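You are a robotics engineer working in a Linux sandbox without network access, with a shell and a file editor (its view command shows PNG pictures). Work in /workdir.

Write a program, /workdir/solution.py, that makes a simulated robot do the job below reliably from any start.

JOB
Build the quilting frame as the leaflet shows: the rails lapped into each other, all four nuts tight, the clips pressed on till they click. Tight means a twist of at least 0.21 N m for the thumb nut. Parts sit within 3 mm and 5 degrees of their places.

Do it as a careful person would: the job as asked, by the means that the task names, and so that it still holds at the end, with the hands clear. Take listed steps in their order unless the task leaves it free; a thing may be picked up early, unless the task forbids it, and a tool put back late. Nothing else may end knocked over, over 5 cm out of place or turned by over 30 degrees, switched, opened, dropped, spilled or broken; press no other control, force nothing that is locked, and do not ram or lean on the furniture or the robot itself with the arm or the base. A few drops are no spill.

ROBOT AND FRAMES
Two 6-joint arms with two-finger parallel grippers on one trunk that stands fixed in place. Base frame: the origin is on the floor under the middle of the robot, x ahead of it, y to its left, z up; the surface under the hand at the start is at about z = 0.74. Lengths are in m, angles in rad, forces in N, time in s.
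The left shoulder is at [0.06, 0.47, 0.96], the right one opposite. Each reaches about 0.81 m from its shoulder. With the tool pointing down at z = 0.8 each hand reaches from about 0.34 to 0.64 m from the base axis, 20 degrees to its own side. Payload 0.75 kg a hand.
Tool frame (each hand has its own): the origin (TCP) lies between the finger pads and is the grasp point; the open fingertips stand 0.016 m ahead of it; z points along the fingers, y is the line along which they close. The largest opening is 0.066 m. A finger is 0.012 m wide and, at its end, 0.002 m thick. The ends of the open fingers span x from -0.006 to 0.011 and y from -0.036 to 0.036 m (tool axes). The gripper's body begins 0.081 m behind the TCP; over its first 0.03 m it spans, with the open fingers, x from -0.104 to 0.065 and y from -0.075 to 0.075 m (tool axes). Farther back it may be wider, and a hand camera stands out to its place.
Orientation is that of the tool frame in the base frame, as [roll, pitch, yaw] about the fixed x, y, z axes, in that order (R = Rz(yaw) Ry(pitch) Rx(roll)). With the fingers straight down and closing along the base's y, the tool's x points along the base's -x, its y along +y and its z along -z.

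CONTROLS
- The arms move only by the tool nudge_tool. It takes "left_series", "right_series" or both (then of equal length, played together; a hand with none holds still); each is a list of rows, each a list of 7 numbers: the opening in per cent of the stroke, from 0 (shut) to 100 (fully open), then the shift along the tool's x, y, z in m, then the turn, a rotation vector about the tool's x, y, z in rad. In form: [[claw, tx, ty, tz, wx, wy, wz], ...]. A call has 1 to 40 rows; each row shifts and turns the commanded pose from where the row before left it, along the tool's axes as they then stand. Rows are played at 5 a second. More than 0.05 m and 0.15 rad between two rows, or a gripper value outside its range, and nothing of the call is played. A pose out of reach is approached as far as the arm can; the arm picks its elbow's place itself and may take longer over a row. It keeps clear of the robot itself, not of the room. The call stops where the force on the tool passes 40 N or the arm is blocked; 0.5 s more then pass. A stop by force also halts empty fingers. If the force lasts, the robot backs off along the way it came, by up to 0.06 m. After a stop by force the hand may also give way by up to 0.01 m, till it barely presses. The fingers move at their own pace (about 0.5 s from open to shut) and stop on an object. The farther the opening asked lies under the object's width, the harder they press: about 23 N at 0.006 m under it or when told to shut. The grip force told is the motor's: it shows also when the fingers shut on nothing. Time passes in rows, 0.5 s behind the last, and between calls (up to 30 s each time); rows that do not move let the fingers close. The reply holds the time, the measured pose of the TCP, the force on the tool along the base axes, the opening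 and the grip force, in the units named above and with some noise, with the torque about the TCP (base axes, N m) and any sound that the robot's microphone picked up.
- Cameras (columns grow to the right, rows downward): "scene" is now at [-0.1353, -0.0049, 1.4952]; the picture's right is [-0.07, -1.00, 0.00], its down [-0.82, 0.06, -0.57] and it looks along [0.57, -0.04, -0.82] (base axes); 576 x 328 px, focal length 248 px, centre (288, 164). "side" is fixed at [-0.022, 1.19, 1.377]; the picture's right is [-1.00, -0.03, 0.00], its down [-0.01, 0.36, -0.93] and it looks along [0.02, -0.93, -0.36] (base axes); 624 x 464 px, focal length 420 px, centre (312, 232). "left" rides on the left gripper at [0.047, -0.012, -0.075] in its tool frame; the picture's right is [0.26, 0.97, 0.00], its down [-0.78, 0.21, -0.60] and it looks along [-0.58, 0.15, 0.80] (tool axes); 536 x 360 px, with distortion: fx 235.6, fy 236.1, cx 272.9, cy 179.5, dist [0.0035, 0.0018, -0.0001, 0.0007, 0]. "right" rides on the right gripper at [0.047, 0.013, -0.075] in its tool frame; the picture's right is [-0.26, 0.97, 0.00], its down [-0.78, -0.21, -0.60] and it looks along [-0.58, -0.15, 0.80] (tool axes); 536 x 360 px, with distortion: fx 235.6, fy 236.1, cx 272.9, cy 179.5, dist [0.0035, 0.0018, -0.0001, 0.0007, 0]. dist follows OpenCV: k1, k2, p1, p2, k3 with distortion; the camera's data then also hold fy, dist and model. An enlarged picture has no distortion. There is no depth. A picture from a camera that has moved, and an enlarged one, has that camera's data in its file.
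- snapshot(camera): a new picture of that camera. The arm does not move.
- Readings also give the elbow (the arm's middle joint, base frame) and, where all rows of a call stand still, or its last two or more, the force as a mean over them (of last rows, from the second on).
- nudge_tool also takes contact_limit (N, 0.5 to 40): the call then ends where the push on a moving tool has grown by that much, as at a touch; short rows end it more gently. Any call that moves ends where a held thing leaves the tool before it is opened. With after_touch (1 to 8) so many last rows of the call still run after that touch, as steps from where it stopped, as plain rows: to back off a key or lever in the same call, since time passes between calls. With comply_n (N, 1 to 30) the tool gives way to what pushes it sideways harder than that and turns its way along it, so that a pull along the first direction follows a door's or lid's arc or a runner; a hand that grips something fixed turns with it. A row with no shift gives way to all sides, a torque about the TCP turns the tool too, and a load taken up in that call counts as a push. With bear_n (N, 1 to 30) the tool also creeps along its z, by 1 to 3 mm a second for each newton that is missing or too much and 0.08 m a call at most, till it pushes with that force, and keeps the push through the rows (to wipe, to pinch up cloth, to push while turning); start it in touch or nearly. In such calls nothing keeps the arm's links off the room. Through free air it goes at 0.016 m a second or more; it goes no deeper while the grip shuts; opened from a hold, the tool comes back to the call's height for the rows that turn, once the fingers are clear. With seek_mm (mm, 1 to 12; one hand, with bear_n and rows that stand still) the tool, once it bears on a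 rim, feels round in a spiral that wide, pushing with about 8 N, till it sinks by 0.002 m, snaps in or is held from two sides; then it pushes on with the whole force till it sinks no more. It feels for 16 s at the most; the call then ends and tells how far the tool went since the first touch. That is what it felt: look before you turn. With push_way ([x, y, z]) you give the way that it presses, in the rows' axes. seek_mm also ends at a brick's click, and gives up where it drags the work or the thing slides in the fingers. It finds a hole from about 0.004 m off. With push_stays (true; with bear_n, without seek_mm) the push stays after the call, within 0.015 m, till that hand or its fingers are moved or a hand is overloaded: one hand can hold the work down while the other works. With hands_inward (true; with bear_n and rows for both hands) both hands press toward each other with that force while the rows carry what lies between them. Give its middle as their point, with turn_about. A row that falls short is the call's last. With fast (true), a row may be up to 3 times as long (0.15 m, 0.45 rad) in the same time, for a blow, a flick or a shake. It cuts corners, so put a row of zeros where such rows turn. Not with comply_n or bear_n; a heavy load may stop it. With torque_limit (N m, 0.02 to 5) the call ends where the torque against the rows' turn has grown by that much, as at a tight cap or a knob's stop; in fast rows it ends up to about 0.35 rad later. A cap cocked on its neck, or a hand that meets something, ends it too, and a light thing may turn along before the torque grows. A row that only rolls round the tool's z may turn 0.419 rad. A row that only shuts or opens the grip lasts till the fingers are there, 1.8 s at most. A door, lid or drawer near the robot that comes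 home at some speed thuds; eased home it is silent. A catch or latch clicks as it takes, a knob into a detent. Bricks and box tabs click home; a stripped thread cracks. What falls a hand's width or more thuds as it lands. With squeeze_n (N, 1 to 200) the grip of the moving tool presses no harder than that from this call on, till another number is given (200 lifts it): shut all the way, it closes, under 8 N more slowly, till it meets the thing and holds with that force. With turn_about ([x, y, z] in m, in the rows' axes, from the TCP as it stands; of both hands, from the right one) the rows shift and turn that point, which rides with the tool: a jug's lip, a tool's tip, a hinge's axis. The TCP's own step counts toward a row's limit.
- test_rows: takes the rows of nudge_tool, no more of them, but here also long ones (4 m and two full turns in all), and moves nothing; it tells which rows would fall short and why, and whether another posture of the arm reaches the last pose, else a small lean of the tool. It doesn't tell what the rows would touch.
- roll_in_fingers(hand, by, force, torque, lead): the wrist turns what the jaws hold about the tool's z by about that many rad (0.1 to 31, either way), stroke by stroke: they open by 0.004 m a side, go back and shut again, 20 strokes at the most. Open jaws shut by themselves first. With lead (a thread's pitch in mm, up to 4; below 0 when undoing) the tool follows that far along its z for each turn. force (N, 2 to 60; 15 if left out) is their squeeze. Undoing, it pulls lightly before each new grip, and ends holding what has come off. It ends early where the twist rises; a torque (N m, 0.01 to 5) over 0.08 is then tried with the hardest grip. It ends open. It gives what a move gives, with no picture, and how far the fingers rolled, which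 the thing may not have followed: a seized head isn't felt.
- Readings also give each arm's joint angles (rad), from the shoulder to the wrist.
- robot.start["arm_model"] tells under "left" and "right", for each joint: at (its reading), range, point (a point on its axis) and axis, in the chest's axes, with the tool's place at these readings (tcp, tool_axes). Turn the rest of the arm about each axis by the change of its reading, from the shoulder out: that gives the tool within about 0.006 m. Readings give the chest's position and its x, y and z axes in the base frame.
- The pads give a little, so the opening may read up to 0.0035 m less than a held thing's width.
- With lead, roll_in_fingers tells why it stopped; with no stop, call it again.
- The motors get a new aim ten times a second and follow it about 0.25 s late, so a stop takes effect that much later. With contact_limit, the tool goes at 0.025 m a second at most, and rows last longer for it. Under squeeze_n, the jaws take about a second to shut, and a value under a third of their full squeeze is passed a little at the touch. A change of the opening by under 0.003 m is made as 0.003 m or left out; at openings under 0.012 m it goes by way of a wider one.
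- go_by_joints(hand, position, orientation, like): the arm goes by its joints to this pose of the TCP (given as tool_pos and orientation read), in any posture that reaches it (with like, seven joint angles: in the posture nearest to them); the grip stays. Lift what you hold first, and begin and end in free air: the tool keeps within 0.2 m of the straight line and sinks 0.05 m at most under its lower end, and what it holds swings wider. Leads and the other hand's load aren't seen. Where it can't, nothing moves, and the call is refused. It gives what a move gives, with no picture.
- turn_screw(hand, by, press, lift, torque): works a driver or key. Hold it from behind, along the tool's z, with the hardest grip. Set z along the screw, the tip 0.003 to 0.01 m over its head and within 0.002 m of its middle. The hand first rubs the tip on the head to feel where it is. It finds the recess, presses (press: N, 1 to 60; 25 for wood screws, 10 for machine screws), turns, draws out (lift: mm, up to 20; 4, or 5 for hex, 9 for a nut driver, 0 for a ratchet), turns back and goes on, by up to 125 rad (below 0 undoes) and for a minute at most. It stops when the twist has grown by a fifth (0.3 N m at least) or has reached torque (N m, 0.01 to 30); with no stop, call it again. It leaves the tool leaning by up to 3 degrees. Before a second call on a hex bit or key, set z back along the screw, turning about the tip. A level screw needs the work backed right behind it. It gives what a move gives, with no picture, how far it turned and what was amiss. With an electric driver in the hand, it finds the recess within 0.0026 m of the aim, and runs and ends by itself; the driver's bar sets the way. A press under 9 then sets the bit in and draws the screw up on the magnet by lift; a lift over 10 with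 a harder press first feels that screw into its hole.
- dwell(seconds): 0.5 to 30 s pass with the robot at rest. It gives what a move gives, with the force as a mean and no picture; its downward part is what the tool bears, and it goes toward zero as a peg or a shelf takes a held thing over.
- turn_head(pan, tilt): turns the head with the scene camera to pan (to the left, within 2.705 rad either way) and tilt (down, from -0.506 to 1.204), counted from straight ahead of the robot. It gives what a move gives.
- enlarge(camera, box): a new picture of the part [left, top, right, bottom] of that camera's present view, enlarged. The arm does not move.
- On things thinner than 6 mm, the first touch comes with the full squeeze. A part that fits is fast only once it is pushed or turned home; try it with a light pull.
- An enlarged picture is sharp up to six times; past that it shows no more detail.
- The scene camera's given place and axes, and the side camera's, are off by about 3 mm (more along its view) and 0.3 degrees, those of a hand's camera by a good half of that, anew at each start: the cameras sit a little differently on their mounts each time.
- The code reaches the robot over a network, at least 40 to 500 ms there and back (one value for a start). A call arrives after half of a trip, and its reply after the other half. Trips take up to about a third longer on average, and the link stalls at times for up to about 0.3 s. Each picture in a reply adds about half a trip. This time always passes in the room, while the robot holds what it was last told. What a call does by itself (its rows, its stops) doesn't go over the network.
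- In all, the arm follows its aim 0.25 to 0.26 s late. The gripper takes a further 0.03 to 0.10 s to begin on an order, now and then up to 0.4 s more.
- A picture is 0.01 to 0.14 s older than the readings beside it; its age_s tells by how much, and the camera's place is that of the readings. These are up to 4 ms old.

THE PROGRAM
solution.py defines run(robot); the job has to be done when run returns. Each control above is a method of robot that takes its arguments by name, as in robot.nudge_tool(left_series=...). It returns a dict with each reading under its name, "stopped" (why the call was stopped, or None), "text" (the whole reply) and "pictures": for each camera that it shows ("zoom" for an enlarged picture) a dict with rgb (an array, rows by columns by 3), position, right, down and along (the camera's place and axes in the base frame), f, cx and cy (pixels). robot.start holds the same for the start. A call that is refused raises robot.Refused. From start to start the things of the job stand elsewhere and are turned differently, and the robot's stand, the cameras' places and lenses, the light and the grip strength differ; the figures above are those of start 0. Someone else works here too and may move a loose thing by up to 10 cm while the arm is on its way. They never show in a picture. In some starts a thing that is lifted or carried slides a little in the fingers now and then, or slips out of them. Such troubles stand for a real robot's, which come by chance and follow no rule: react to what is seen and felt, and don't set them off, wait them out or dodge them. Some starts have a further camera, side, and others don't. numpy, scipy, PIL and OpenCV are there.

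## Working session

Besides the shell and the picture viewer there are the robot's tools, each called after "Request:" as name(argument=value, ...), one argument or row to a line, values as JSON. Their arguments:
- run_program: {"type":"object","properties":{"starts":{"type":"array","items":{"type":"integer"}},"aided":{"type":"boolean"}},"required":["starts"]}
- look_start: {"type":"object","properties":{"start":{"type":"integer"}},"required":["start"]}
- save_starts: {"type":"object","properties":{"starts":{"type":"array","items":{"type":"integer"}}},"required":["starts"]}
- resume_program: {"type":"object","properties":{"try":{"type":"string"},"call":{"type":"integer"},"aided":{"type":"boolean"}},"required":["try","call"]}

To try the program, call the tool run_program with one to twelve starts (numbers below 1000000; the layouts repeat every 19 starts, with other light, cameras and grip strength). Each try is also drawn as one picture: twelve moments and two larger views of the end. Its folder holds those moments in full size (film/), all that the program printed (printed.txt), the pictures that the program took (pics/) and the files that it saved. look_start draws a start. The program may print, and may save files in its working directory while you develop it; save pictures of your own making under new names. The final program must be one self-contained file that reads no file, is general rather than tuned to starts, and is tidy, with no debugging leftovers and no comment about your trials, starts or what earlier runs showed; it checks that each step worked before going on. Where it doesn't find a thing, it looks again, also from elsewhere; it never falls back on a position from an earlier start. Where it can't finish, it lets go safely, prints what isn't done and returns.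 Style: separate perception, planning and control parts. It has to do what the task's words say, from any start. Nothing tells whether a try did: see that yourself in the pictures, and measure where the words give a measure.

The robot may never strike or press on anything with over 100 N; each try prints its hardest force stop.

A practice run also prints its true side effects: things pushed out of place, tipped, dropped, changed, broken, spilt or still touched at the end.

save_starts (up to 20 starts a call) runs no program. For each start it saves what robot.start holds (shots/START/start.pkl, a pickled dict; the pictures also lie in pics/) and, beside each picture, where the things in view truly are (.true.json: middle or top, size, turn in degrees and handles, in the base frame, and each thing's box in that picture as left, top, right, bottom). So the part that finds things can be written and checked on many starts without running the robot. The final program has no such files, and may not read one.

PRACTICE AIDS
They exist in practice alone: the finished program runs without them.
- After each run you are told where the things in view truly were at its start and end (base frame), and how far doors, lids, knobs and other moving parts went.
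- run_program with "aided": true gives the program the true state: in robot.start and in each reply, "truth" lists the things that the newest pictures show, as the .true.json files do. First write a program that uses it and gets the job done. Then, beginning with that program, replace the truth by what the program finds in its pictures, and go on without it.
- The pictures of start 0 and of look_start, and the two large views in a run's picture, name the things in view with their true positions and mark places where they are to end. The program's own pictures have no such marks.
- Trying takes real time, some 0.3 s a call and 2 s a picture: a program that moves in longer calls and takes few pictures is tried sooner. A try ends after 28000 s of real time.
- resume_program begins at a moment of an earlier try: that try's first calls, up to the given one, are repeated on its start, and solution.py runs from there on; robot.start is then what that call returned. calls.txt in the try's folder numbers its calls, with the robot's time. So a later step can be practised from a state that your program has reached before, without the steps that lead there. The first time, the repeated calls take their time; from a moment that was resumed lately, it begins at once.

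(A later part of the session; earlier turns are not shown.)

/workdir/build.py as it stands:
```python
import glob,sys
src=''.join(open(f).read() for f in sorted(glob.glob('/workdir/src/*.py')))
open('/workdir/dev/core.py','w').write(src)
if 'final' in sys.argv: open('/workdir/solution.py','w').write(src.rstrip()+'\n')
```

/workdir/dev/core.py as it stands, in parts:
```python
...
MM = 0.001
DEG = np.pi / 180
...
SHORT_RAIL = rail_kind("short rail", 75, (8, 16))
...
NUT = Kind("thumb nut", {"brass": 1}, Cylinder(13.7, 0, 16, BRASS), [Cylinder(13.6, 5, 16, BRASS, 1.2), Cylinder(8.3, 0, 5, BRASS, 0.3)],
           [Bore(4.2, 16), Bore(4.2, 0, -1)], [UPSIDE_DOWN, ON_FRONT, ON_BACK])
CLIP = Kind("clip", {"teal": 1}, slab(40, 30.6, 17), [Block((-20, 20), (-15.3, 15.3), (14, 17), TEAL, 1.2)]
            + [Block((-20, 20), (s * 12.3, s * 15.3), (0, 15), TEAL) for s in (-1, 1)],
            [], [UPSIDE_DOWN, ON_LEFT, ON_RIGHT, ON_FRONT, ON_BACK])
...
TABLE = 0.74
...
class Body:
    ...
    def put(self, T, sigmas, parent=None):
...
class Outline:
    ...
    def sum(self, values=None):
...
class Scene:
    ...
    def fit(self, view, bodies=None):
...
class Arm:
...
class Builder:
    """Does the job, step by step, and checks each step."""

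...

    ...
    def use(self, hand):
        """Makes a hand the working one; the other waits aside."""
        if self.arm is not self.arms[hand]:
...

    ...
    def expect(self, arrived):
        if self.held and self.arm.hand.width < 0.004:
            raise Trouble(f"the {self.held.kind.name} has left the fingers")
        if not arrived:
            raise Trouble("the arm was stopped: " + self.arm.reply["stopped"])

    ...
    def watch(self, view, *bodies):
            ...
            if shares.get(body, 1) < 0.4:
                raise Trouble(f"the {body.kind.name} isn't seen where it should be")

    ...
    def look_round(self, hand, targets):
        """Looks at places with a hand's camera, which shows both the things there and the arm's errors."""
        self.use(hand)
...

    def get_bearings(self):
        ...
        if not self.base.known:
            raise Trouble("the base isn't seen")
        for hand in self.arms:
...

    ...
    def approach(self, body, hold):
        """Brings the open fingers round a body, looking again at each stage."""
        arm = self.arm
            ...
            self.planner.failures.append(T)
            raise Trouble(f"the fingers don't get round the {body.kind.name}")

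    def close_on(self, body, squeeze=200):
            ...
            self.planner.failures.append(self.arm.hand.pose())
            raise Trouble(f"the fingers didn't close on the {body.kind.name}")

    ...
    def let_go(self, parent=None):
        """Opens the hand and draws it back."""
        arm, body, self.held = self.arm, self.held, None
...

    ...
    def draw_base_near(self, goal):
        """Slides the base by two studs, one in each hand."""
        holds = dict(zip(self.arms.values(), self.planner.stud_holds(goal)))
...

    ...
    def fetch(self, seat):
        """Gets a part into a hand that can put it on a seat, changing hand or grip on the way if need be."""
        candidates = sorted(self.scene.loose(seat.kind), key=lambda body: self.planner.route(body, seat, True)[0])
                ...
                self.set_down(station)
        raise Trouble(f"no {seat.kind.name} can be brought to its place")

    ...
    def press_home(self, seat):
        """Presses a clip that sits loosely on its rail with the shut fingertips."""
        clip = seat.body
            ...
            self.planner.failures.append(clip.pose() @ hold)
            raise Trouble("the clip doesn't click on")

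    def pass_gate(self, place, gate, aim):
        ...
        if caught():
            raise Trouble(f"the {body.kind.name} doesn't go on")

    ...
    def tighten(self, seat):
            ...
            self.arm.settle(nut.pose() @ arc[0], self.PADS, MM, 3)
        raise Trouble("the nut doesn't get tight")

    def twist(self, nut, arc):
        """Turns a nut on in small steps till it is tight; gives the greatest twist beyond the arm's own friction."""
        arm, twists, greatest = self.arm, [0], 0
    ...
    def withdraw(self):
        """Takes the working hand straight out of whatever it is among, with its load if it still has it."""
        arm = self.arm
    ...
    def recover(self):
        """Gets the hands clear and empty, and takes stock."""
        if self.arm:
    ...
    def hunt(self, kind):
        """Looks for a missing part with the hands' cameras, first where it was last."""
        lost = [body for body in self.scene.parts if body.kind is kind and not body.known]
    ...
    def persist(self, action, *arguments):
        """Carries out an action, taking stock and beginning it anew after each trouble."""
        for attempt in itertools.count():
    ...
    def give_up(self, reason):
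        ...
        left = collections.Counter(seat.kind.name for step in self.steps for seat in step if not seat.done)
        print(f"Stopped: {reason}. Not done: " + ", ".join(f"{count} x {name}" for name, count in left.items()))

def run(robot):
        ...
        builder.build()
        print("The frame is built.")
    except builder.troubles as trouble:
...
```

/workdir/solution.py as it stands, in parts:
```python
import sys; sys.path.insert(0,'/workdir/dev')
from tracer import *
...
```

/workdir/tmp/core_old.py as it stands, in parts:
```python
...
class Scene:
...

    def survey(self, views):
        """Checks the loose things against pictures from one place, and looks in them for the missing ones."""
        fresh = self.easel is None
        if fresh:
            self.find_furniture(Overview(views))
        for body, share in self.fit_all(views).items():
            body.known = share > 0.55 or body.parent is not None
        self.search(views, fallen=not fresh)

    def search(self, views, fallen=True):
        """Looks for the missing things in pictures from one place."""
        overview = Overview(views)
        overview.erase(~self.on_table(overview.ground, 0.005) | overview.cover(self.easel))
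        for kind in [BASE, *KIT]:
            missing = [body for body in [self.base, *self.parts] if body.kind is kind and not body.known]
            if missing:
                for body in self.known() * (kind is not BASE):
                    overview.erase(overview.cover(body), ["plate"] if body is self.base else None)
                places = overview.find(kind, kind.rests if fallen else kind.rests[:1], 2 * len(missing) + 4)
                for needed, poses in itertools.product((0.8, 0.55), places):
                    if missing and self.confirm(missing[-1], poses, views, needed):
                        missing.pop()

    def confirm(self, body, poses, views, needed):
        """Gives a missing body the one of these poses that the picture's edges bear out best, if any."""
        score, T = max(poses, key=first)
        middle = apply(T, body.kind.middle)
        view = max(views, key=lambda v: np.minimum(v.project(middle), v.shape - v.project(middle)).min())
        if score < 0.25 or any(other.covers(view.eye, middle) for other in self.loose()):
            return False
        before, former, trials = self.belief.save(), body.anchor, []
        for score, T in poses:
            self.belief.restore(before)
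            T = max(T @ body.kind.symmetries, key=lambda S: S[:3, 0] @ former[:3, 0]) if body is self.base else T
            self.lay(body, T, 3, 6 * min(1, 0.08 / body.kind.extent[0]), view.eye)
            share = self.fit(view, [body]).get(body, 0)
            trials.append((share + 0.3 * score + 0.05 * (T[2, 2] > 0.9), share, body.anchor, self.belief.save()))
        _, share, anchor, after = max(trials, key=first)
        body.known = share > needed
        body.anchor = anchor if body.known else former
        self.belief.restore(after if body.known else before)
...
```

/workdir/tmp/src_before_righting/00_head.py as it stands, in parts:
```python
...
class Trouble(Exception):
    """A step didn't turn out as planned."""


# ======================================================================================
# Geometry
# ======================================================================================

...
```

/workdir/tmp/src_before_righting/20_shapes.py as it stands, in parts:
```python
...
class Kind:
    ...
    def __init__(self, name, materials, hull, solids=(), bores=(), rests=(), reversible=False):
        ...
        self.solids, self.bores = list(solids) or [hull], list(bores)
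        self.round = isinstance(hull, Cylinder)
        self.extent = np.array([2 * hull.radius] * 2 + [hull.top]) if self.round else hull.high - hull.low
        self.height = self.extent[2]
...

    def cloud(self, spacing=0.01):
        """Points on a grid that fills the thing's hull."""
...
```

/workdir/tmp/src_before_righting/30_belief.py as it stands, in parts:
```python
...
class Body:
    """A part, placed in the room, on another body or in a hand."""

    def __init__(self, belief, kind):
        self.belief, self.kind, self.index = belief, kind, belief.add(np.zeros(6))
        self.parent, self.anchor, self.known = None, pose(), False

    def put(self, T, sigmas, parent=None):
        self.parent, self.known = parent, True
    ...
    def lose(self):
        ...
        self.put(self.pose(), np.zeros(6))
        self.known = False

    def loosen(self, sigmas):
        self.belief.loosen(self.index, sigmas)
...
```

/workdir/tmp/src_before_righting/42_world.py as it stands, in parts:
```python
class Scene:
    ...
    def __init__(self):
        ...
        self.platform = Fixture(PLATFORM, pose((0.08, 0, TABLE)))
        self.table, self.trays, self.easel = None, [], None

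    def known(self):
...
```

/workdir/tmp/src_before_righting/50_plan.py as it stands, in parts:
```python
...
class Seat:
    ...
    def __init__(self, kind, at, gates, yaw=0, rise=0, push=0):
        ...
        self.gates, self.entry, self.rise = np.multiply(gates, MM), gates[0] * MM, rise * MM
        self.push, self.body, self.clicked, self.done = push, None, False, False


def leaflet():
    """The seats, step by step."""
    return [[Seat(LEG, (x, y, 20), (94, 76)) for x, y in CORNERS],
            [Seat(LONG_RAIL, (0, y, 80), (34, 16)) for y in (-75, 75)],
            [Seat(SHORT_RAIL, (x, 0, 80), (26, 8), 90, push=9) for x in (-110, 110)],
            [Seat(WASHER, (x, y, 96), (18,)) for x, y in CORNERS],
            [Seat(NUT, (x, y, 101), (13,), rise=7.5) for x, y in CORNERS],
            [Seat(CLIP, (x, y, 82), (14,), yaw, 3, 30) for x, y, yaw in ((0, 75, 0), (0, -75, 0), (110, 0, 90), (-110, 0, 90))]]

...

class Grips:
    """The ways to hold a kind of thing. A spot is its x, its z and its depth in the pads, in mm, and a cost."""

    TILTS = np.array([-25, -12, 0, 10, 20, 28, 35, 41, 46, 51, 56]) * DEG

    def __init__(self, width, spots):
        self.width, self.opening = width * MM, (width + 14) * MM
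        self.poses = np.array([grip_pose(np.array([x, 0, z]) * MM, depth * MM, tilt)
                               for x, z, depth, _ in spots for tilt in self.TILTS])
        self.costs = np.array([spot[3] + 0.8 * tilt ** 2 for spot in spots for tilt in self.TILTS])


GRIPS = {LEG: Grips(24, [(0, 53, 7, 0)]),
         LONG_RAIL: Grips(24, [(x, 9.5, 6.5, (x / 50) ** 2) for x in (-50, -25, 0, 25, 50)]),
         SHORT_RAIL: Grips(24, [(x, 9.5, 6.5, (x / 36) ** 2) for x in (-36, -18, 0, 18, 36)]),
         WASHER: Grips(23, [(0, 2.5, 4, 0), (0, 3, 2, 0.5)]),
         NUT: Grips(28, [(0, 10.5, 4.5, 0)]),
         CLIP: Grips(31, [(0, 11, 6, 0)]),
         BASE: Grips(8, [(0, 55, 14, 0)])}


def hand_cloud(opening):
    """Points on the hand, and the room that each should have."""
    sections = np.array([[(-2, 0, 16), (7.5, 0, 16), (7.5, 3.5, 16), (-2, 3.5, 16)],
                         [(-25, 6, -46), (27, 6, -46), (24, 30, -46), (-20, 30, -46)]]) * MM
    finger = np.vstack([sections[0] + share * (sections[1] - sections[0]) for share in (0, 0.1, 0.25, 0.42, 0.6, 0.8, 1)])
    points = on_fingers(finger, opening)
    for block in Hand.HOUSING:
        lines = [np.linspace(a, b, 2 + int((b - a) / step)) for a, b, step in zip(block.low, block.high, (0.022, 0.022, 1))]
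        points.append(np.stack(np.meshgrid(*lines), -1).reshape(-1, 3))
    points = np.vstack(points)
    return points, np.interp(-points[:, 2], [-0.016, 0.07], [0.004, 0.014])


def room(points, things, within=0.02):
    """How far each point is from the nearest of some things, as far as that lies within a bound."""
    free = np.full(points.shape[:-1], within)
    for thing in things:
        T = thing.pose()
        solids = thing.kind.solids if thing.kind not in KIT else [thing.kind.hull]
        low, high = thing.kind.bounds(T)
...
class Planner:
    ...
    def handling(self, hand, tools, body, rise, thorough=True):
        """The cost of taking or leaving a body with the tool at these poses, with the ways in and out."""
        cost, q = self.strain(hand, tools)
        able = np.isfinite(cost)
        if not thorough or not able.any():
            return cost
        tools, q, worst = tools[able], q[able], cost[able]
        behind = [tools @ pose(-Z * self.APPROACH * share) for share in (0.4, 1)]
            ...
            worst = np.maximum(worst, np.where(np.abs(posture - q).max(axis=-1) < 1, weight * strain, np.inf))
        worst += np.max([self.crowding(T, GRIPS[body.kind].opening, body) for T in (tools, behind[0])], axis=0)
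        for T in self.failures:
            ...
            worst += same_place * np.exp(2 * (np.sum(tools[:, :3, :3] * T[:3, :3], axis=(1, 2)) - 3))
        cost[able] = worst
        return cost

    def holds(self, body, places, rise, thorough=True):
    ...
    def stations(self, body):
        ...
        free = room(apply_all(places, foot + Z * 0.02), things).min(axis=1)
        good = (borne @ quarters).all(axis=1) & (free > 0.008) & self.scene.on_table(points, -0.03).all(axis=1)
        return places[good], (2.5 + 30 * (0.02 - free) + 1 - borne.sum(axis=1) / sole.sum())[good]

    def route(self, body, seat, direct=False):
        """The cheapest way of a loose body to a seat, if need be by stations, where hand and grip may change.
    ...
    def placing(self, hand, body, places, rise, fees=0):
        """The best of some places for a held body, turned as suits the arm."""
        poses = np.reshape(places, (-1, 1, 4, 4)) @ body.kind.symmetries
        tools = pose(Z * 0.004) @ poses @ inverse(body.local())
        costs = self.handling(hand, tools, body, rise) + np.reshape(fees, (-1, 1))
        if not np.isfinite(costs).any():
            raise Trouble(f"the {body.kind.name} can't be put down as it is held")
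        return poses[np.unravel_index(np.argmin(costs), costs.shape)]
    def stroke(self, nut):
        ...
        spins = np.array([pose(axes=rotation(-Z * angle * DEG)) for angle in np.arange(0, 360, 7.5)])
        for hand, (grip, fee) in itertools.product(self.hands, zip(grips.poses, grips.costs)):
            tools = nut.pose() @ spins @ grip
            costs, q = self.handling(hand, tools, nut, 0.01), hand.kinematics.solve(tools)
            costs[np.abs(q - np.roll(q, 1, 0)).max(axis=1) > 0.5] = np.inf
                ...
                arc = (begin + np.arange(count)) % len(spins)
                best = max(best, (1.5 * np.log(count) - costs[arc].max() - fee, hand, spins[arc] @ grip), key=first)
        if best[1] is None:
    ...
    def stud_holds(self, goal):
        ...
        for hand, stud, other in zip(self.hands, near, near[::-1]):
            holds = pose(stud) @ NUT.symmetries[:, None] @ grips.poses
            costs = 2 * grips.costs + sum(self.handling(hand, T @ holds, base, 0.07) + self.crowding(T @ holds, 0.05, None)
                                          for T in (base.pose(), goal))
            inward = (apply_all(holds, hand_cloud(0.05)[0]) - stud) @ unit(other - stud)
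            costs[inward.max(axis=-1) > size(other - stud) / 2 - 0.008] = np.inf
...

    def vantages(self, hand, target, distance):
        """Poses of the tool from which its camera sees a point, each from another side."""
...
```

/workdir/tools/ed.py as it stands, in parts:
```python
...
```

```bash
cd /workdir && cat > tmp/e1.py <<'EOF'
import sys; sys.path.insert(0,'tools')
from ed import sub
sub('00_','''    """A step didn't turn out as planned."""
''','''    """A step didn't turn out as planned."""


class Slipped(Trouble):
    """A load has left the fingers."""
''')
sub('20_','''        self.round = isinstance(hull, Cylinder)
''','''        self.round, self.reversible = isinstance(hull, Cylinder), reversible
''','''    def cloud(self, spacing=0.01):''','''    def upright(self, T):
        return (np.abs(T) if self.reversible else T)[..., 2, 2] > 0.72

    def settled(self, T):
        """The pose into which the thing tips when it is let go on a level surface."""
        corners, axis = apply(T, self.corners), np.argmax(np.abs(T[2, :3]))
        edge = corners[corners[:, 2] < corners[:, 2].min() + 2 * MM].mean(axis=0)
        return turned(T, swing(T[:3, axis] * np.sign(T[2, axis]), Z), edge)

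    def cloud(self, spacing=0.01):''')
sub('30_','''    """A part, placed in the room, on another body or in a hand."""
''','''    """A part, placed in the room, on another body or in a hand.

    One that was found anew is doubtful till it has been seen from nearby; its ratings say how well each rest has fitted.
    """
''','''        self.parent, self.anchor, self.known = None, pose(), False
''','''        self.parent, self.anchor, self.known = None, pose(), False
        self.doubtful, self.ratings = False, 0
''','''        self.known = False

    def loosen''','''        self.known, self.ratings = False, 0

    def loosen''')
sub('38_','''    def find(self, kind, rests, places):...<>...''','''    def likeness(self, kind):
        return sum(weight * self.shares[material] for material, weight in kind.materials.items())

    def poses_at(self, kind, rests, cell):
        """For each rest the best score and pose of a thing that covers a cell."""
        likeness, poses = self.likeness(kind), []
        for rest in rests:
            foot = self.point(cell, TABLE + np.abs(rest[2]) @ kind.extent / 2) * [1, 1, 0] + Z * TABLE
            yaws = [0] if kind.round and abs(rest[2, 2]) > 0.5 else spread(np.pi, min(0.2, 0.009 / kind.extent.max()))
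            poses.append(max((self.match(kind, likeness, kind.resting(foot, yaw, rest), cell) for yaw in yaws), key=first))
        return poses

    def find(self, kind, rests, places):
        """The places at which a thing seems to lie, the likeliest first: for each a score and a pose in every rest."""
        blur = np.sqrt(kind.extent[1] * size(kind.extent)) / 8 / self.CELL
        density, found = cv2.GaussianBlur(self.likeness(kind), (0, 0), blur), []
        for _ in range(places):
            _, peak, _, cell = cv2.minMaxLoc(density)
            if peak < 0.2:
                break
            found.append(self.poses_at(kind, rests, cell))
            corners = cv2.convexHull(self.cell(apply(max(found[-1], key=first)[1], kind.cloud())).astype(np.int32))
            cv2.fillConvexPoly(density, corners, 0)
            cv2.polylines(density, [corners], True, 0, 7)
            cv2.circle(density, cell, 7, 0, -1)
        return sorted(found, key=lambda poses: -max(map(first, poses)))
''')
sub('42_','''        self.table, self.trays, self.easel = None, [], None
''','''        self.table, self.trays, self.easel, self.phantoms = None, [], None, []
''','''    def find_on_base(self...<>...    def track(''','''    def find_among(self, body, parent, poses, sigmas, views):
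        """Gives a body the one of some poses on a parent that the pictures bear out best; tells whether they do."""
        before, trials = self.belief.save(), []
        for T in poses:
            self.belief.restore(before)
            body.put(parent.pose() @ T, sigmas, parent)
            trials.append((self.fit_all(views).share(body), body.anchor, self.belief.save()))
            if trials[-1][0] > 0.8:
                break
        share, body.anchor, after = max(trials, key=first)
        self.belief.restore(after)
        return share > 0.55

''','''    def check(self, views):...<>...''','''    def survey(self, views):
        """Checks the base and the loose things against pictures from one place, and looks in them for missing ones."""
        fresh = self.easel is None
        if fresh:
            self.find_furniture(Overview(views))
        self.base.loosen(self.base.freedom() / 3)
        evidence = self.fit_all(views)
        for body in self.loose():
            if evidence.share(body, 1) < 0.55:
                body.lose()
        self.base.known = evidence.share(self.base) > 0.65
        self.search(views, fallen=not fresh)

    def search(self, views, fallen=True):
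        """Looks for the missing things in pictures from one place."""
        overview = Overview(views)
        overview.erase(~self.on_table(overview.ground, 0.005) | overview.cover(self.easel))
        for kind in [BASE, *KIT]:
            missing = [body for body in [self.base, *self.parts] if body.kind is kind and not body.known]
            if missing:
                for body in self.known() * (kind is not BASE):
                    overview.erase(overview.cover(body), ["plate"] if body is self.base else None)
                places = overview.find(kind, kind.rests if fallen else kind.rests[:1], 2 * len(missing) + 4)
                for needed, poses in itertools.product((0.8, 0.55), places):
                    if missing and self.confirm(missing[-1], poses, views, needed):
                        missing.pop().doubtful = fallen

    def reconsider(self, body, whole, close_up):
        """Weighs a loose body's rests anew by two pictures from one place; tells whether they show it."""
        overview = Overview([whole])
        cell = overview.cell(body.middle()).round().astype(int)
        body.known = False
        seen = self.confirm(body, overview.poses_at(body.kind, body.kind.rests, cell), [close_up], 0.5)
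        body.known = True
        return seen

    def confirm(self, body, poses, views, needed):
        """Gives a missing body the one of these poses that the picture's edges bear out best, if any."""
        score, T = max(poses, key=first)
        middle = apply(T, body.kind.middle)
        view = max(views, key=lambda v: np.minimum(v.project(middle), v.shape - v.project(middle)).min())
        refuted = sum(kind is body.kind and size((point - middle)[:2]) < 0.015 for kind, point in self.phantoms)
        if score < 0.25 or refuted > 1 or any(other.covers(view.eye, middle) for other in self.loose()):
            return False
        before, former, trials = self.belief.save(), body.anchor, []
        for score, T in poses:
            self.belief.restore(before)
            T = max(T @ body.kind.symmetries, key=lambda S: S[:3, 0] @ former[:3, 0]) if body is self.base else T
            self.lay(body, T, 3, 6 * min(1, 0.08 / body.kind.extent[0]), view.eye)
            share = self.fit(view, [body, *(part for part in self.known() if part.parent is body)]).share(body)
            trials.append((share + 0.3 * score + 0.03 * (T[2, 2] > 0.9), share, body.anchor, self.belief.save()))
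        ratings = body.ratings + np.array(list(map(first, trials))) * np.sqrt(view.focal[0] / view.depth(middle))
        _, share, anchor, after = trials[np.argmax(ratings)]
        body.known = share > needed
        body.anchor, body.ratings = (anchor, ratings) if body.known else (former, body.ratings)
        self.belief.restore(after if body.known else before)
        return body.known
''')

sub('50_','''        self.push, self.body, self.clicked, self.done = push, None, False, False
''','''        self.push, self.body, self.clicked, self.done = push, None, False, False

    def perches(self):
        """The poses in which its part may have come to rest, also with one end higher than the other."""
        rises = list(dict.fromkeys([self.rise, 0, self.rise / 2, *self.gates[::-1]]))
        if self.kind.round:
            return [shifted(self.place, Z * rise) for rise in rises]
        length = size(self.kind.marks[0] - self.kind.marks[1])
        return [shifted(self.place @ pose(axes=rotation(Y * (a - b) / length)), Z * (a + b) / 2)
                for a, b in itertools.product(rises, repeat=2)]
''','(26, 8), 90, push=9)','(26, 16, 8), 90)',
'''class Grips:...<>...def hand_cloud''','''class Grips:
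    """Ways to hold a thing: the tool's poses in its axes, for each of its symmetries, and their costs.

    A spot is a point and its depth in the pads, in mm, a cost, and the thing's axis along which the fingers close.
    """

    def __init__(self, symmetries, spots, tilts=(-25, -12, 0, 10, 20, 28, 35, 41, 46, 51, 56)):
        self.poses = symmetries[:, None] @ np.array([
            pose(np.multiply(point, MM), rotation(swing(Y, axis))) @ grip_pose(0 * X, depth * MM, tilt * DEG)
            for point, depth, _, axis in spots for tilt in tilts])
        self.costs = np.repeat([spot[2] for spot in spots], len(tilts))


GRIPS = {LEG: Grips(LEG.symmetries, [((0, 0, 53), 7, 0, Y)]),
         LONG_RAIL: Grips(LONG_RAIL.symmetries, [((x, 0, 9.5), 6.5, (x / 50) ** 2, Y) for x in (-50, -25, 0, 25, 50)]),
         SHORT_RAIL: Grips(SHORT_RAIL.symmetries, [((x, 0, 9.5), 6.5, (x / 36) ** 2, Y) for x in (-36, -18, 0, 18, 36)]),
         WASHER: Grips(WASHER.symmetries, [((0, 0, 2.5), 4, 0, Y), ((0, 0, 3), 2, 0.5, Y)]),
         NUT: Grips(NUT.symmetries, [((0, 0, 10.5), 4.5, 0, Y)]),
         CLIP: Grips(CLIP.symmetries, [((0, 0, 11), 6, 0, Y)]),
         BASE: Grips(NUT.symmetries, [((0, 0, 55), 14, 0, Y)])}
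ALL_ROUND = {kind: Grips(CLIP.symmetries, spots, range(0, 360, 15)) for kind, spots in {
    LEG: [((0, 0, z), 6, 0, Y) for z in (8, 52)],
    LONG_RAIL: [((0, 0, 8), 5, 0, Y)] + [((0, y, 8), 6, 0, Z) for y in (-4, 4)],
    SHORT_RAIL: [((0, 0, 8), 5, 0, Y)] + [((0, y, 8), 6, 0, Z) for y in (-4, 4)],
    WASHER: [((0, 0, 2.5), 3, 0, Y)],
    NUT: [((0, 0, 9), 5, 0, Y)],
    CLIP: [((0, 0, 8.5), 5, 0, Y)] + [((0, y, 13), 5, 0.5, X) for y in (-11, 11)]}.items()}
FINGER_ROOM = 0.014


def span(kind, hold=pose()):
    """The width of a thing between the fingers; the base is held by a stud."""
    return 0.008 if kind is BASE else kind.extent[np.argmax(np.abs(hold[:3, 1]))]


def leaning(tools):
    return 0.4 * np.arccos(np.clip(-tools[..., 2, 2], -1, 1)) ** 2


''',
'''        cost, q = self.strain(hand, tools)
        able = np.isfinite(cost)
        if not thorough or not able.any():
            return cost
''','''        cost, q = self.strain(hand, tools)
        able = np.isfinite(cost) & (tools[..., 2, 2] < -0.2)
        if not thorough or not able.any():
            return np.where(able, cost + leaning(tools), np.inf)
''',
'GRIPS[body.kind].opening, body) for T in (tools, behind[0])]','span(body.kind) + FINGER_ROOM, body) for T in (tools, behind[0])]',
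'''        cost[able] = worst
        return cost
''','''        cost[able], cost[~able] = worst + leaning(tools), np.inf
        return cost
''',
'''    def holds(self, body...<>...    def stations''','''    def holds(self, body, grips, places, rise, thorough=True):
        """For each place, hand and grip the least cost of handling the body there, and the symmetry that gives it."""
        tools = places[..., None, None, :, :] @ grips.poses
        costs = np.stack([self.handling(hand, tools, body, rise, thorough) for hand in self.hands], -3)
        return costs.min(axis=-2) + grips.costs / 2, costs.argmin(axis=-2)

    def best_hold(self, body):
        """The hand and the tool's pose, in a body's axes, with which it is best reached where it is."""
        costs, symmetries = self.holds(body, GRIPS[body.kind], body.pose(), 0.05)
        hand, grip = best = np.unravel_index(np.argmin(costs), costs.shape)
        if costs[best] == np.inf:
            raise Trouble(f"the {body.kind.name} is out of reach")
        return self.hands[hand], GRIPS[body.kind].poses[symmetries[best], grip]

    def nearest_hand(self, point):
        return min(self.hands, key=lambda hand: size(hand.kinematics.shoulder - point))

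''',
'''    def route(self, body...<>...    def placing''','''    def turning_stations(self, body):
        """Stations at which a body lies in any rest, or leans so little that it tips upright, and their costs."""
        kind, random = body.kind, np.random.default_rng(len(self.failures))
        leans = {NUT: [25 * Y], CLIP: [35 * X, 38 * Y], LONG_RAIL: [42 * X], SHORT_RAIL: [42 * X]}.get(kind, [])
        attitudes = [(R, 0) for R in kind.rests] + [(rotation(side * lean * DEG), 1) for lean in leans for side in (-1, 1)]
        places, fees = self.stations(body)
        chosen = random.choice(np.argsort(fees)[:1 + len(fees) // 2], 200)
        spins = random.uniform(0, 2 * np.pi, 200) if kind.round else random.integers(2, size=200) * np.pi
        return (np.array([kind.resting(T[:3, 3], heading(T[:3, 0]) + spin, R)
                          for T, spin in zip(places[chosen], spins) for R, _ in attitudes]),
                np.array([fee + extra for fee in fees[chosen] for _, extra in attitudes]))

    def route(self, body, seat, direct=False):
        """The cheapest way of a loose body to a seat, if need be by stations, where hand and grip may change.

        Gives its cost and its first stage: the hand, the tool's pose in the body's axes, and the station if any.
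        """
        kind, goal, rise = body.kind, shifted(self.scene.base.pose() @ seat.place, Z * 0.004)[None], seat.entry + 0.015
        stage = self.first_stage(body, GRIPS[kind], goal, np.zeros(1), np.ones(1, bool), rise)
        if direct or stage[0] < 3.5:
            return stage
        if kind.upright(body.pose()):
            places, fees = self.stations(body)
            fees = np.append(0, fees)
            return self.first_stage(body, GRIPS[kind], np.vstack([goal, places]), fees, fees == 0, rise)
        places, fees = self.turning_stations(body)
        return min(stage, self.first_stage(body, ALL_ROUND[kind], places, fees, kind.upright(places), 0.04), key=first)

    def ease(self, seat):
        return -min([self.route(body, seat, True)[0] for body in self.scene.loose(seat.kind)], default=0)

    def first_stage(self, body, grips, places, fees, goals, rise):
        """Finds the cheapest chain of up to three places that ends at a goal; they are checked only as they are chosen."""
        start, symmetries = self.holds(body, grips, body.pose(), 0.04)
        costs = np.vstack([self.holds(body, grips, places[k:k + 30], 0, False)[0] for k in range(0, len(places), 30)])
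        costs, checked = costs.reshape(len(places), -1), np.zeros(len(places), bool)
        while True:
            onward = [np.where(goals, fees, np.inf)]
            for _ in range(2):
                onward.append(fees + np.where(goals, 0, (costs + (costs + onward[-1][:, None]).min(axis=0)).min(axis=1)))
            chain = []
            while len(chain) < 3 and not goals[chain].any():
                taking = costs[chain[-1]] if chain else start.ravel()
                chain.append(np.argmin((taking + costs).min(axis=1) + onward[2 - len(chain)]))
            totals = start + costs[chain[0]].reshape(start.shape) + onward[2][chain[0]]
            if checked[chain].all() or totals.min() == np.inf:
                hand, grip = best = np.unravel_index(np.argmin(totals), totals.shape)
                station = places[chain[0]] if fees[chain[0]] else None
                return totals[best], self.hands[hand], grips.poses[symmetries[best], grip], station
            for k in chain:
                costs[k], checked[k] = self.holds(body, grips, places[k], rise if goals[k] else 0.04)[0].ravel(), True

''',
'''        good = (borne @ quarters).all(axis=1) & (free > 0.008) & self.scene.on_table(points, -0.03).all(axis=1)
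''','''        good = (borne @ quarters).all(axis=1) & (free > 0.008) & self.scene.on_table(points, -0.03).all(axis=1)
        if not good.any():
            raise Trouble(f"there is no room to put the {kind.name} down")
''',
'''        poses = np.reshape(places, (-1, 1, 4, 4)) @ body.kind.symmetries
        tools = pose(Z * 0.004) @ poses @ inverse(body.local())
        costs = self.handling(hand, tools, body, rise) + np.reshape(fees, (-1, 1))
''','''        poses = np.reshape(places, (-1, 1, 4, 4)) @ body.kind.symmetries
        costs = np.reshape(fees, (-1, 1)) + np.vstack([
            self.handling(hand, pose(Z * 0.004) @ poses[k:k + 30] @ inverse(body.local()), body, rise)
            for k in range(0, len(poses), 30)])
''',
'zip(grips.poses, grips.costs)):','grips.poses[0]):',
'for hand, (grip, fee) in itertools','for hand, grip in itertools',
'self.handling(hand, tools, nut, 0.01), hand','self.handling(hand, tools, nut, 0.01) + leaning(tools), hand',
'costs[arc].max() - fee,','costs[arc].max(),',
'''            holds = pose(stud) @ NUT.symmetries[:, None] @ grips.poses
            costs = 2 * grips.costs + sum(self.handling(hand, T @ holds, base, 0.07) + self.crowding(T @ holds, 0.05, None)
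                                          for T in (base.pose(), goal))
''','''            holds = pose(stud) @ grips.poses
            costs = sum(self.handling(hand, tools, base, 0.07) + self.crowding(tools, 0.05, None) + leaning(tools)
                        for tools in (base.pose() @ holds, goal @ holds))
''',
'''    def vantages(self, hand, target, distance):''','''    def vantages(self, hand, target, distance=0.31):''')
EOF
python3 tmp/e1.py && echo ok
```

```text
ok
```

```bash
cd /workdir && cat > src/70_build.py <<'EOF'


class Builder:
    """Does the job, step by step, and checks each step."""

    PADS = Z * 0.01
    PITCH = 1.25 * MM
    TWIST, LEAST_TWIST = 0.34, 0.23     # N m: what is aimed at, and what will do where the fingers keep slipping first

    def __init__(self, robot):
        self.scene = Scene()
        self.base, self.cameras = self.scene.base, Cameras(robot, self.scene.belief)
        self.arms = {hand: Arm(robot, hand) for hand in self.cameras.hands.values()}
        self.planner = Planner(self.scene, list(self.arms))
        self.steps, self.arm, self.held = leaflet(), None, None
        self.troubles = (Trouble, robot.Refused, ValueError)

    # ---- Moving about

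    def use(self, hand):
        """Makes a hand the working one; the other waits aside."""
        if self.arm is not self.arms[hand]:
            self.park()
            self.arm = self.arms[hand]
            self.arm.restart()

    def park(self):
        if self.arm:
            self.travel(self.planner.lookout(self.arm.hand))
            self.arm = None

    def travel(self, T):
        arm = self.arm
        if not self.held:
            arm.opening = Arm.STROKE
        self.expect(arm.follow(self.planner.path(arm.hand, arm.aim, arm.hand.posture(T), self.held)))

    def move(self, T, step=0.02):
        self.expect(self.arm.line(T, step))

    def expect(self, arrived):
        if self.held and self.arm.empty():
            raise Slipped(f"the {self.held.kind.name} has left the fingers")
        if not arrived:
            raise Trouble("the arm was stopped: " + self.arm.reply["stopped"])

    # ---- Looking

    def watch(self, view, *bodies):
        evidence = self.scene.track(view, bodies)
        for body in bodies:
            if evidence.share(body, 1) < 0.4:
                raise Trouble(f"the {body.kind.name} isn't seen where it should be")

    def look(self, *bodies):
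        self.watch(self.cameras.whole(self.arm.hand), *bodies)

    def side_views(self, points):
        """Close-ups of a place from idle hands and from the head."""
        idle = [hand for hand, arm in self.arms.items() if arm is not self.arm]
        return [self.cameras.close_up(owner, points, 0.06) for owner in [*idle, self.cameras.head]]

    def viewpoints(self, target, hand=None, skipped=0):
        """Takes a hand's camera to up to three places from which it sees a point, and gives the view from each."""
        hand = hand or self.planner.nearest_hand(target)
        self.use(hand)
        for T in np.roll(self.planner.vantages(hand, target), -skipped, 0)[:3]:
            self.travel(T)
            yield self.cameras.whole(hand)

    def survey(self):
        self.park()
        self.scene.survey(self.cameras.overview())

    def look_round(self, targets, hand=None):
        """Looks at places with a hand's camera, which shows both the things there and the arm's errors."""
        for k, target in enumerate(targets):
            for view in self.viewpoints(target, hand, k):
                before, evidence = self.scene.belief.save(), self.scene.fit(view)
                shares = [evidence.share(body) for body in evidence.sought]
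                if not shares or np.median(shares) > 0.6:
                    self.scene.search([view])
                    break
                self.scene.belief.restore(before)

    def get_bearings(self):
        for hand in self.arms:
            self.use(hand)
        self.cameras.aim_head((0.45, -0.03, TABLE))
        self.survey()
        if not self.base.known:
            raise Trouble("the base isn't seen")
        for hand in self.arms:
            tray = min((tray.pose()[:3, 3] for tray in self.scene.trays), key=lambda p: size(p - hand.kinematics.shoulder))
            self.look_round([tray + share * (self.base.middle() - tray) for share in (0.5, 0, 0, 1)], hand)

    def hunt(self, body):
        """Looks for a missing part with the hands' cameras, first where it was last."""
        targets = np.array([(x, y, TABLE) for x in (0.32, 0.5) for y in np.arange(-0.54, 0.55, 0.18)])
        targets = [self.base.middle(), *targets[self.scene.on_table(targets, 0)]]
        for target in sorted(targets, key=lambda p: size(p - body.middle())):
            if not body.known:
                self.look_round([target])

    def examine(self, body):
        """Makes sure from nearby that a part is there, and finds which way up it lies."""
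        middle, sightings = body.middle(), []
        for view in self.viewpoints(middle):
            close_up = self.cameras.close_up(view.owner, apply(body.pose(), body.kind.corners), 0.03)
            sightings.append(self.scene.reconsider(body, view, close_up))
        body.doubtful, body.ratings = False, 0
        if sightings and not any(sightings):
            self.scene.phantoms.append((body.kind, middle))
            body.lose()
            raise Trouble(f"the {body.kind.name} isn't seen from nearby")

    # ---- Taking and leaving

    def approach(self, body, hold):
        """Brings the open fingers round a body, looking again at each stage."""
        arm, watched = self.arm, [self.base, body] if body.parent else [body]
        self.travel(body.pose() @ hold @ pose(-Z * Planner.APPROACH))
        self.look(*watched)
        for gap, arm.opening in ((0.055, Arm.STROKE), (0.03, max(span(body.kind, hold) + FINGER_ROOM, 0.034))):
            self.move(body.pose() @ hold @ pose(-Z * gap))
            self.look(*watched)
        T = body.pose() @ hold
        arm.settle(T @ pose(-Z * 0.025), self.PADS, 0.0012, 4)
        self.move(T @ pose(-Z * MM), 0.006)
        if size(apply(arm.hand.pose(), self.PADS) - apply(T, self.PADS)) > 0.006 or arm.settle(T, self.PADS, MM, 3) > 0.003:
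            self.planner.failures.append(T)
            raise Trouble(f"the fingers don't get round the {body.kind.name}")

    def close_on(self, body, hold=pose()):
        if abs(self.arm.grip(0) + MM - span(body.kind, hold)) > 0.004:
            self.planner.failures.append(self.arm.hand.pose())
            raise Trouble(f"the fingers didn't close on the {body.kind.name}")

    def take(self, body, hand, hold):
        self.use(hand)
        self.approach(body, hold)
        self.close_on(body, hold)
        local = inverse(hand.pose()) @ body.pose()
        local = turned(local, swing((local @ hold)[:3, 1], Y), self.PADS)
        local = shifted(local, -Y * apply(local @ hold, self.PADS)[1])
        body.put(hand.pose() @ local, doubt([1, 0.5, 1], [1.5, 2, 1]), hand)
        self.held = body

    def pick(self, body, hand, hold):
        self.take(body, hand, hold)
        self.move(shifted(hand.pose(), Z * 0.035), 0.007)
        self.look(body)

    def let_go(self, parent=None):
        """Opens the hand and draws it back."""
        arm, body, self.held = self.arm, self.held, None
        if body:
            body.put(body.kind.settled(body.pose()), doubt([1, 1, 2], 2 * min(1, 0.1 / body.kind.extent[0])), parent)
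        arm.grip(min(Arm.STROKE, max(arm.opening, arm.hand.width + FINGER_ROOM)))
        self.move(arm.hand.pose() @ pose(-Z * 0.045), 0.012)

    def set_down(self, places, fees=0):
        body = self.held
        place = self.planner.placing(self.arm.hand, body, places, 0.04, fees)
        self.travel(shifted(place, Z * 0.025) @ inverse(body.local()))
        self.find_load()
        self.move(shifted(place, Z * 0.008) @ inverse(body.local()), 0.008)
        self.arm.settle(shifted(place, Z * 0.006) @ inverse(body.local()), self.PADS, 0.0012, 4)
        self.move(place @ inverse(body.local()), 0.002)
        self.let_go()
        self.look(body)

    def find_load(self):
        """Finds the load anew, as it may slide or swing in the fingers; tells whether it is still held much as it was."""
        body, view = self.held, self.cameras.whole(self.arm.hand)
        body.loosen(doubt([0.8, 0, 0.8], [0, 1.5, 0]))
        if self.scene.track(view, [body]).share(body, 1) > 0.4:
            return True
        swung = [turned(body.local(), Y * angle * DEG, self.PADS) for angle in sorted(range(-90, 91, 6), key=abs)]
        self.scene.find_among(body, view.owner, swung, doubt([3, 1, 3], [2, 3, 1]), [view])
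        return False

    def check_load(self):
        if not self.find_load():
            raise Trouble(f"the {self.held.kind.name} has swung in the fingers")

    # ---- Bringing the base within reach

    def draw_base_near(self, goal):
        """Slides the base by two studs, one in each hand."""
        holds = dict(zip(self.arms.values(), self.planner.stud_holds(goal)))
        self.park()
        try:
            for self.arm, hold in holds.items():
                self.approach(self.base, hold)
                self.close_on(self.base)
                self.base.loosen(self.base.freedom() / 4)
            start = self.base.pose()
            way = difference(goal, start)
            places = [moved(start, share * way) for share in np.linspace(0, 1 + 0.003 / max(0.05, size(way[:3])), 30)[1:]]
            grips = {arm: inverse(start) @ arm.hand.pose() for arm in holds}
            play({arm: arm.rows(arm.leading([arm.hand.posture(T @ grips[arm]) for T in places])) for arm in holds})
            (a, b), (c, d) = zip(*[(apply(start @ grips[arm], self.PADS), apply(arm.hand.pose(), self.PADS)) for arm in holds])
            end = turned(start, Z * wrap(heading(d - c) - heading(b - a)), (a + b) / 2)
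            self.base.slide(shifted(end, (c + d - a - b) / 2 * [1, 1, 0]))
        finally:
            for self.arm in holds:
                self.let_go()
                self.park()

    def bring_base_near(self, first_heading):
        for _ in range(3):
            goal = self.planner.work_place(first_heading)
            if goal is None:
                return
            self.draw_base_near(goal)
            self.survey()

    # ---- Mounting

    def fetch(self, seat):
        """Gets a part into a hand that can put it on a seat, changing hand or grip on the way if need be."""
        for body in self.scene.parts:
            if body.kind is seat.kind and not body.known:
                self.hunt(body)
        for body in self.scene.loose(seat.kind):
            if body.doubtful:
                self.examine(body)
        for body in self.planner.candidates(seat):
            for _ in range(6):
                cost, hand, hold, station = self.planner.route(body, seat)
                if cost == np.inf:
                    break
                body.doubtful = not body.kind.upright(body.pose())
                self.pick(body, hand, hold)
                if station is None:
                    return
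                self.set_down(station)
                if body.doubtful:
                    self.examine(body)
        raise Trouble(f"no {seat.kind.name} can be brought to its place")

    def over(self, seat, rise):
        """The tool's pose that holds the load above a seat."""
        return shifted(self.base.pose() @ seat.place, Z * rise) @ inverse(self.held.local())

    def offsets(self, seat):
        """How far the bores or ends of the load are from where they belong."""
        return apply(self.held.pose(), seat.kind.marks) - apply(self.base.pose() @ seat.place, seat.kind.marks)

    def bring_over(self, seat):
        hand, body = self.arm.hand, self.held
        place = self.planner.placing(hand, body, self.base.pose() @ seat.place, seat.entry + 0.015)
        seat.place = inverse(self.base.pose()) @ place
        sight = (self.over(seat, 0) @ hand.mount)[:3, 2]
        beyond = unit(sight * [1, 1, 0]) * 0.05 * max(0, -sight[2] - 0.4) * body.kind.round
        self.travel(shifted(self.over(seat, seat.entry + 0.022), beyond))
        self.check_load()
        self.look(self.base)
        self.watch(self.cameras.close_up(hand, [*apply(place, body.kind.marks) + Z * seat.entry, body.middle()], 0.025))

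    def put_on(self, seat):
        """Lowers the load onto a seat and leaves it there."""
        arm, body, seat.body = self.arm, self.held, None
        arm.clicked = False
        with contextlib.suppress(Slipped):      # it may have dropped into its place
            for gate in seat.gates:
                self.pass_gate(seat, gate)
            tips = apply(seat.place @ inverse(body.local()), hand_cloud(0.024)[0][:4])
            self.move(self.over(seat, max(seat.rise, seat.place[2, 3] - tips[:, 2].min())), 0.004)
            if seat.kind is SHORT_RAIL:
                self.wiggle(seat, -0.002, 0.005)
            if seat.push:
                arm.press(self.over(seat, 0), seat.push)
        seat.body, seat.clicked = body, arm.clicked and seat.kind is CLIP
        self.let_go(self.base)

    def pass_gate(self, seat, gate):
        """Lowers the load past a height at which it may catch; if it does, feels round, then lifts it and aims anew."""
        arm, body = self.arm, self.held

        def caught():
            return self.offsets(seat)[:, 2].max() > gate - 0.003

        for attempt in range(8):
            if not caught():
                return
            short = -arm.hand.pose()[:3, 2] * [MM, MM, 0]   # a leaning hand slides forward when it meets something
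            if attempt or gate == seat.entry:
                self.move(shifted(self.over(seat, gate + 0.005), short), 0.008)
                self.check_load()
                body.loosen(doubt([0.6, 0.15, 0.6], [0.4, 1.2, 0.2]))
                self.scene.fit_all(self.side_views(apply(body.pose(), body.kind.marks)))
                arm.settle(shifted(self.over(seat, gate + 0.002), short), apply(body.local(), body.kind.marks), 0.0005)
            self.move(shifted(self.over(seat, gate - 0.006), short), 0.002)
            if caught() and body.kind.round and attempt:
                arm.seek()
            elif caught() and not body.kind.round and (attempt > 1 or gate != seat.entry):
                self.wiggle(seat, gate - 0.006, 0.004 + MM * min(attempt, 4))
            self.base.loosen(self.base.freedom() / 5)
            if gate == seat.entry and not caught():
                self.check_load()
        if caught():
            raise Trouble(f"the {body.kind.name} doesn't go on")

    def wiggle(self, seat, rise, reach):
        """Stirs the load over its seat while it bears lightly on what it has caught on."""
        T, middle, length = self.over(seat, rise), self.held.middle(), max(0.15, seat.kind.extent[0])
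        phases = np.linspace(0, 2 * np.pi, 37)[1:, None]
        sways = reach * np.minimum(1, 2 * np.sin(phases / 2)) * np.sin(phases * [4, 3, 5])
        poses = [shifted(turned(T, Z * spin / length, middle), [x, y, 0]) for x, y, spin in sways]
        self.expect(self.arm.follow([self.arm.hand.posture(T) for T in poses]))

    def inspect(self, seat):
        """Tells how far the highest corner of a part that was let go stands above its seat."""
        body, kind = seat.body, seat.kind
        corners = apply(self.base.pose() @ seat.place, kind.corners)
        self.base.loosen(self.base.freedom() / 3)
        for view in itertools.chain([self.cameras.whole(self.arm.hand)] if self.arm else [], self.viewpoints(corners.mean(axis=0))):
            views = [self.cameras.close_up(view.owner, corners, 0.05), *self.side_views(corners)]
            if self.scene.find_among(body, self.base, seat.perches(), doubt(0.8, 0) + body.swings(seat.place, 1), views):
                rises = apply(body.local(), kind.corners)[:, 2] - apply(seat.place, kind.corners)[:, 2]
                if rises.mean() > -0.002:
                    return rises.mean() if kind.round else rises.max()
        seat.body = None
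        body.lose()
        raise Trouble(f"the {kind.name} isn't seen at its place")

    def press_home(self, seat):
        """Presses a clip that sits loosely on its rail with the shut fingertips."""
        clip = seat.body
        hand, hold = self.planner.best_hold(clip)
        self.use(hand)
        top = shifted(hold, Z * (CLIP.height - apply(hold, hand_cloud(0)[0])[:, 2].min()))
        self.travel(shifted(clip.pose() @ top, Z * 0.04))
        self.look(self.base, clip)
        self.arm.grip(0)
        self.move(shifted(clip.pose() @ top, Z * 0.004), 0.008)
        self.arm.settle(shifted(clip.pose() @ top, Z * 0.003), self.PADS, MM, 4)
        self.arm.clicked = False
        self.arm.press(shifted(clip.pose() @ top, -Z * seat.rise), seat.push + 4)
        seat.clicked = self.arm.clicked
        self.move(shifted(hand.pose(), Z * 0.03), 0.008)
        self.arm.grip(Arm.STROKE)
        if not seat.clicked and self.inspect(seat) > MM:
            self.planner.failures.append(clip.pose() @ hold)
            raise Trouble("the clip doesn't click on")

    # ---- Tightening

    def tighten(self, seat):
        """Runs a nut down stroke by stroke, then twists it tight."""
        nut = seat.body
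        nut.put(self.base.pose() @ pose([*seat.place[:2, 3], nut.local()[2, 3]]), doubt([0.3, 0.3, 0.6], 0.1), self.base)
        hand, arc = self.planner.stroke(nut)
        self.use(hand)
        self.approach(nut, arc[0])
        down, enough = False, self.TWIST
        for count in range(14 + 480 // len(arc)):
            if down:
                twist = self.twist(nut, arc)
                if twist > enough:
                    self.let_go()
                    return
                enough = max(self.LEAST_TWIST, enough - 0.03 * (twist > 0.18))
            else:
                self.close_on(nut)
                free = self.arm.follow([hand.posture(shifted(nut.pose() @ T, -Z * MM)) for T in arc[1:]], torque_limit=0.12)
                down = not free or self.arm.twist(nut.middle()) > 0.15
            if self.off_centre(nut, arc) > 0.009:
                raise Trouble("the fingers slid off the nut")
            reached = np.argmax(np.sum((nut.pose() @ arc)[:, :3, 1] * hand.pose()[:3, 1], axis=1))
            self.arm.grip(span(NUT) + FINGER_ROOM)
            self.expect(self.arm.follow([hand.posture(nut.pose() @ T) for T in arc[reached::-1]]))
            nut.anchor[2, 3] -= min(self.PITCH * reached / 48, max(0, nut.local()[2, 3] - seat.place[2, 3]))
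            nut.loosen(doubt([0, 0, 0.3 + 0.7 * down], 0))
            self.base.loosen(self.base.freedom() / 4)
            self.look(self.base)
            if down or count % 4 == 3:
                self.scene.fit_all(self.side_views(nut.middle()))
                down = down and nut.local()[2, 3] < seat.place[2, 3] + 0.002
            self.arm.settle(nut.pose() @ arc[0], self.PADS, MM, 3)
        raise Trouble("the nut doesn't get tight")

    def off_centre(self, nut, arc):
        """How far the hand has strayed from turning about a nut's axis."""
        return size((apply(self.arm.hand.pose() @ inverse(arc[0]), NUT.middle) - nut.middle())[:2])

    def twist(self, nut, arc):
        """Turns a nut on in small steps till it is tight; gives the greatest twist beyond the arm's own friction."""
        arm, twists, greatest = self.arm, [0], 0
        poses = [turned(nut.pose() @ arc[0], -Z * angle * DEG, nut.middle()) for angle in np.arange(3, min(7.5 * (len(arc) - 1), 70), 3)]
        self.move(poses[0])
        idle = arm.twist(nut.middle())
        self.close_on(nut)
        for T in poses[1:]:
            self.move(T)
            twists.append(arm.twist(nut.middle()) - idle)
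            greatest = max(greatest, np.mean(twists[-2:]))
            if greatest > self.TWIST or self.off_centre(nut, arc) > 0.005:
                break
        return greatest

    # ---- The whole job

    def withdraw(self):
        """Takes the working hand straight out of whatever it is among, with its load if it still has it."""
        arm = self.arm
        arm.restart()
        if self.held:
            arm.grip(0)
            if arm.empty():
                self.held.lose()
                self.held = None
        if self.held:
            rise = Planner.CLEAR_HEIGHT - 0.015 - self.held.kind.bounds(self.held.pose())[0][2]
            self.move(shifted(arm.hand.pose(), Z * max(0, rise)), 0.005)
        elif arm.hand.pose()[2, 3] < Planner.CLEAR_HEIGHT + 0.01:
            self.let_go()

    def recover(self):
        """Gets the hands clear and empty, and takes stock."""
        if self.arm:
            self.withdraw()
        self.survey()
        if self.held:
            body = self.held
            self.use(body.parent)
            self.find_load()
            places, fees = self.planner.turning_stations(body)
            body.doubtful = True
            self.set_down(places, fees + 4 * ~body.kind.upright(places))

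    def persist(self, action, *arguments):
        """Carries out an action, taking stock and beginning it anew after each trouble."""
        for attempt in itertools.count():
            try:
                if attempt:
                    self.recover()
                return action(*arguments)
            except self.troubles:
                if attempt == 9:
                    raise

    def fill(self, seat):
        if not self.base.known:
            raise Trouble("the base isn't seen")
        if not seat.body:
            self.fetch(seat)
            self.bring_over(seat)
            self.put_on(seat)
        for attempt in itertools.count():
            if seat.clicked or self.inspect(seat) < seat.rise + 0.002:
                break
            if attempt == 3:
                raise Trouble(f"the {seat.kind.name} doesn't go down")
            self.take(seat.body, *self.planner.best_hold(seat.body))
            self.put_on(seat)
        if seat.kind is NUT:
            self.tighten(seat)
        else:
            if seat.kind is CLIP and not seat.clicked:
                self.press_home(seat)
            seat.body.put(self.base.pose() @ seat.place, doubt([0.6, 0.6, 0.3], 0) + seat.body.swings(seat.place, 0.4), self.base)
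        seat.done = True

    def build(self):
        self.persist(self.get_bearings)
        self.persist(self.bring_base_near, heading(self.base.pose()[:3, 0]))
        self.assemble()

    def assemble(self):
        for step in self.steps:
            for seat in sorted([seat for seat in step if not seat.done], key=self.planner.ease):
                self.persist(self.fill, seat)
        self.persist(self.park)

    def give_up(self, reason):
        for action in (self.recover, lambda: self.held and self.let_go(), self.park):
            with contextlib.suppress(*self.troubles):
                action()
        left = collections.Counter(seat.kind.name for step in self.steps for seat in step if not seat.done)
        print(f"Stopped: {reason}. Not done: " + ", ".join(f"{count} x {name}" for name, count in left.items()))


def run(robot):
    builder = Builder(robot)
    try:
        builder.build()
        print("The frame is built.")
    except builder.troubles as trouble:
        builder.give_up(trouble)
EOF
cat > tmp/e2.py <<'EOF'
import sys; sys.path.insert(0,'tools')
from ed import sub
sub('60_','''    def felt(self, reading):''','''    def empty(self):
        return self.hand.width < 0.004

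    def felt(self, reading):''','''    def grip(self, opening, **options):
        self.opening = opening
        play({self: self.rows([self.command] * 2)}, **options)''','''    def grip(self, opening):
        self.opening = opening
        play({self: self.rows([self.command] * 2)})''')
sub('50_','''    def ease(self, seat):''','''    def candidates(self, seat):
        """The loose parts that suit a seat: first any that lie in the way on the base, then the easiest."""
        def rank(body):
            return room(body.middle()[None], [self.scene.base], 0.04)[0] > 0.035, self.route(body, seat, True)[0]

        return sorted(self.scene.loose(seat.kind), key=rank)

    def ease(self, seat):''')
EOF
python3 tmp/e2.py && python3 build.py && python3 -c "
import sys; sys.path.insert(0,'dev'); import core"; cat tmp/s.py | head -30
```

```text
import sys,pickle,glob,time; sys.path[:0]=['tools','dev']
from dbg import *
from core import *
class Fake:
    def __init__(s,st): s.start=st
def load(f):
    D=pickle.load(open(f,'rb')); S=Scene(); h=Head(S.belief); V=[]; th={}
    for n,k,r in D['log']:
        for t in r.get('truth') or []: th[t['name'],tuple(t['centre'])]=t
        if n=='enlarge': h.read_picture(r['pictures']['zoom']); V.append(View(r['pictures']['zoom'],h))
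        if len(V)==6: break
    S.survey(V); return S,V,th
def draw(S,V):
    O=Overview(V); im=(255*(O.rgb/255)**.8).astype(np.uint8).copy()
    for b in S.known()+S.trays+[S.easel]:
        cs,_=cv2.findContours(O.cover(b).astype(np.uint8),cv2.RETR_LIST,cv2.CHAIN_APPROX_SIMPLE); cv2.drawContours(im,cs,-1,(255,0,255) if b.pose()[2,2]<.8 else (0,255,0) if b in S.known() else (0,128,255),1)
    return im[10:350,60:690]
if __name__=='__main__':
  ims=[]
  for f in sorted(glob.glob(f'runs/{sys.argv[1]}*/log.pkl')):
    t0=time.time(); S,V,th=load(f); E={}
    for t in th.values():
        l=[b for b in S.known() if b.kind is KINDS[t['name']]]
        E.setdefault(t['name'].split()[-1],[]).append(min([size(b.middle()-apply(true_pose(t),b.kind.middle)) for b in l]+[.099])*1e3)
    print(f,'%.1fs'%(time.time()-t0),len(S.known()),S.table.ravel(),{k:int(max(v)) for k,v in E.items()}); ims.append(draw(S,V))
  sheet(ims,3,'tmp/a.png')
```

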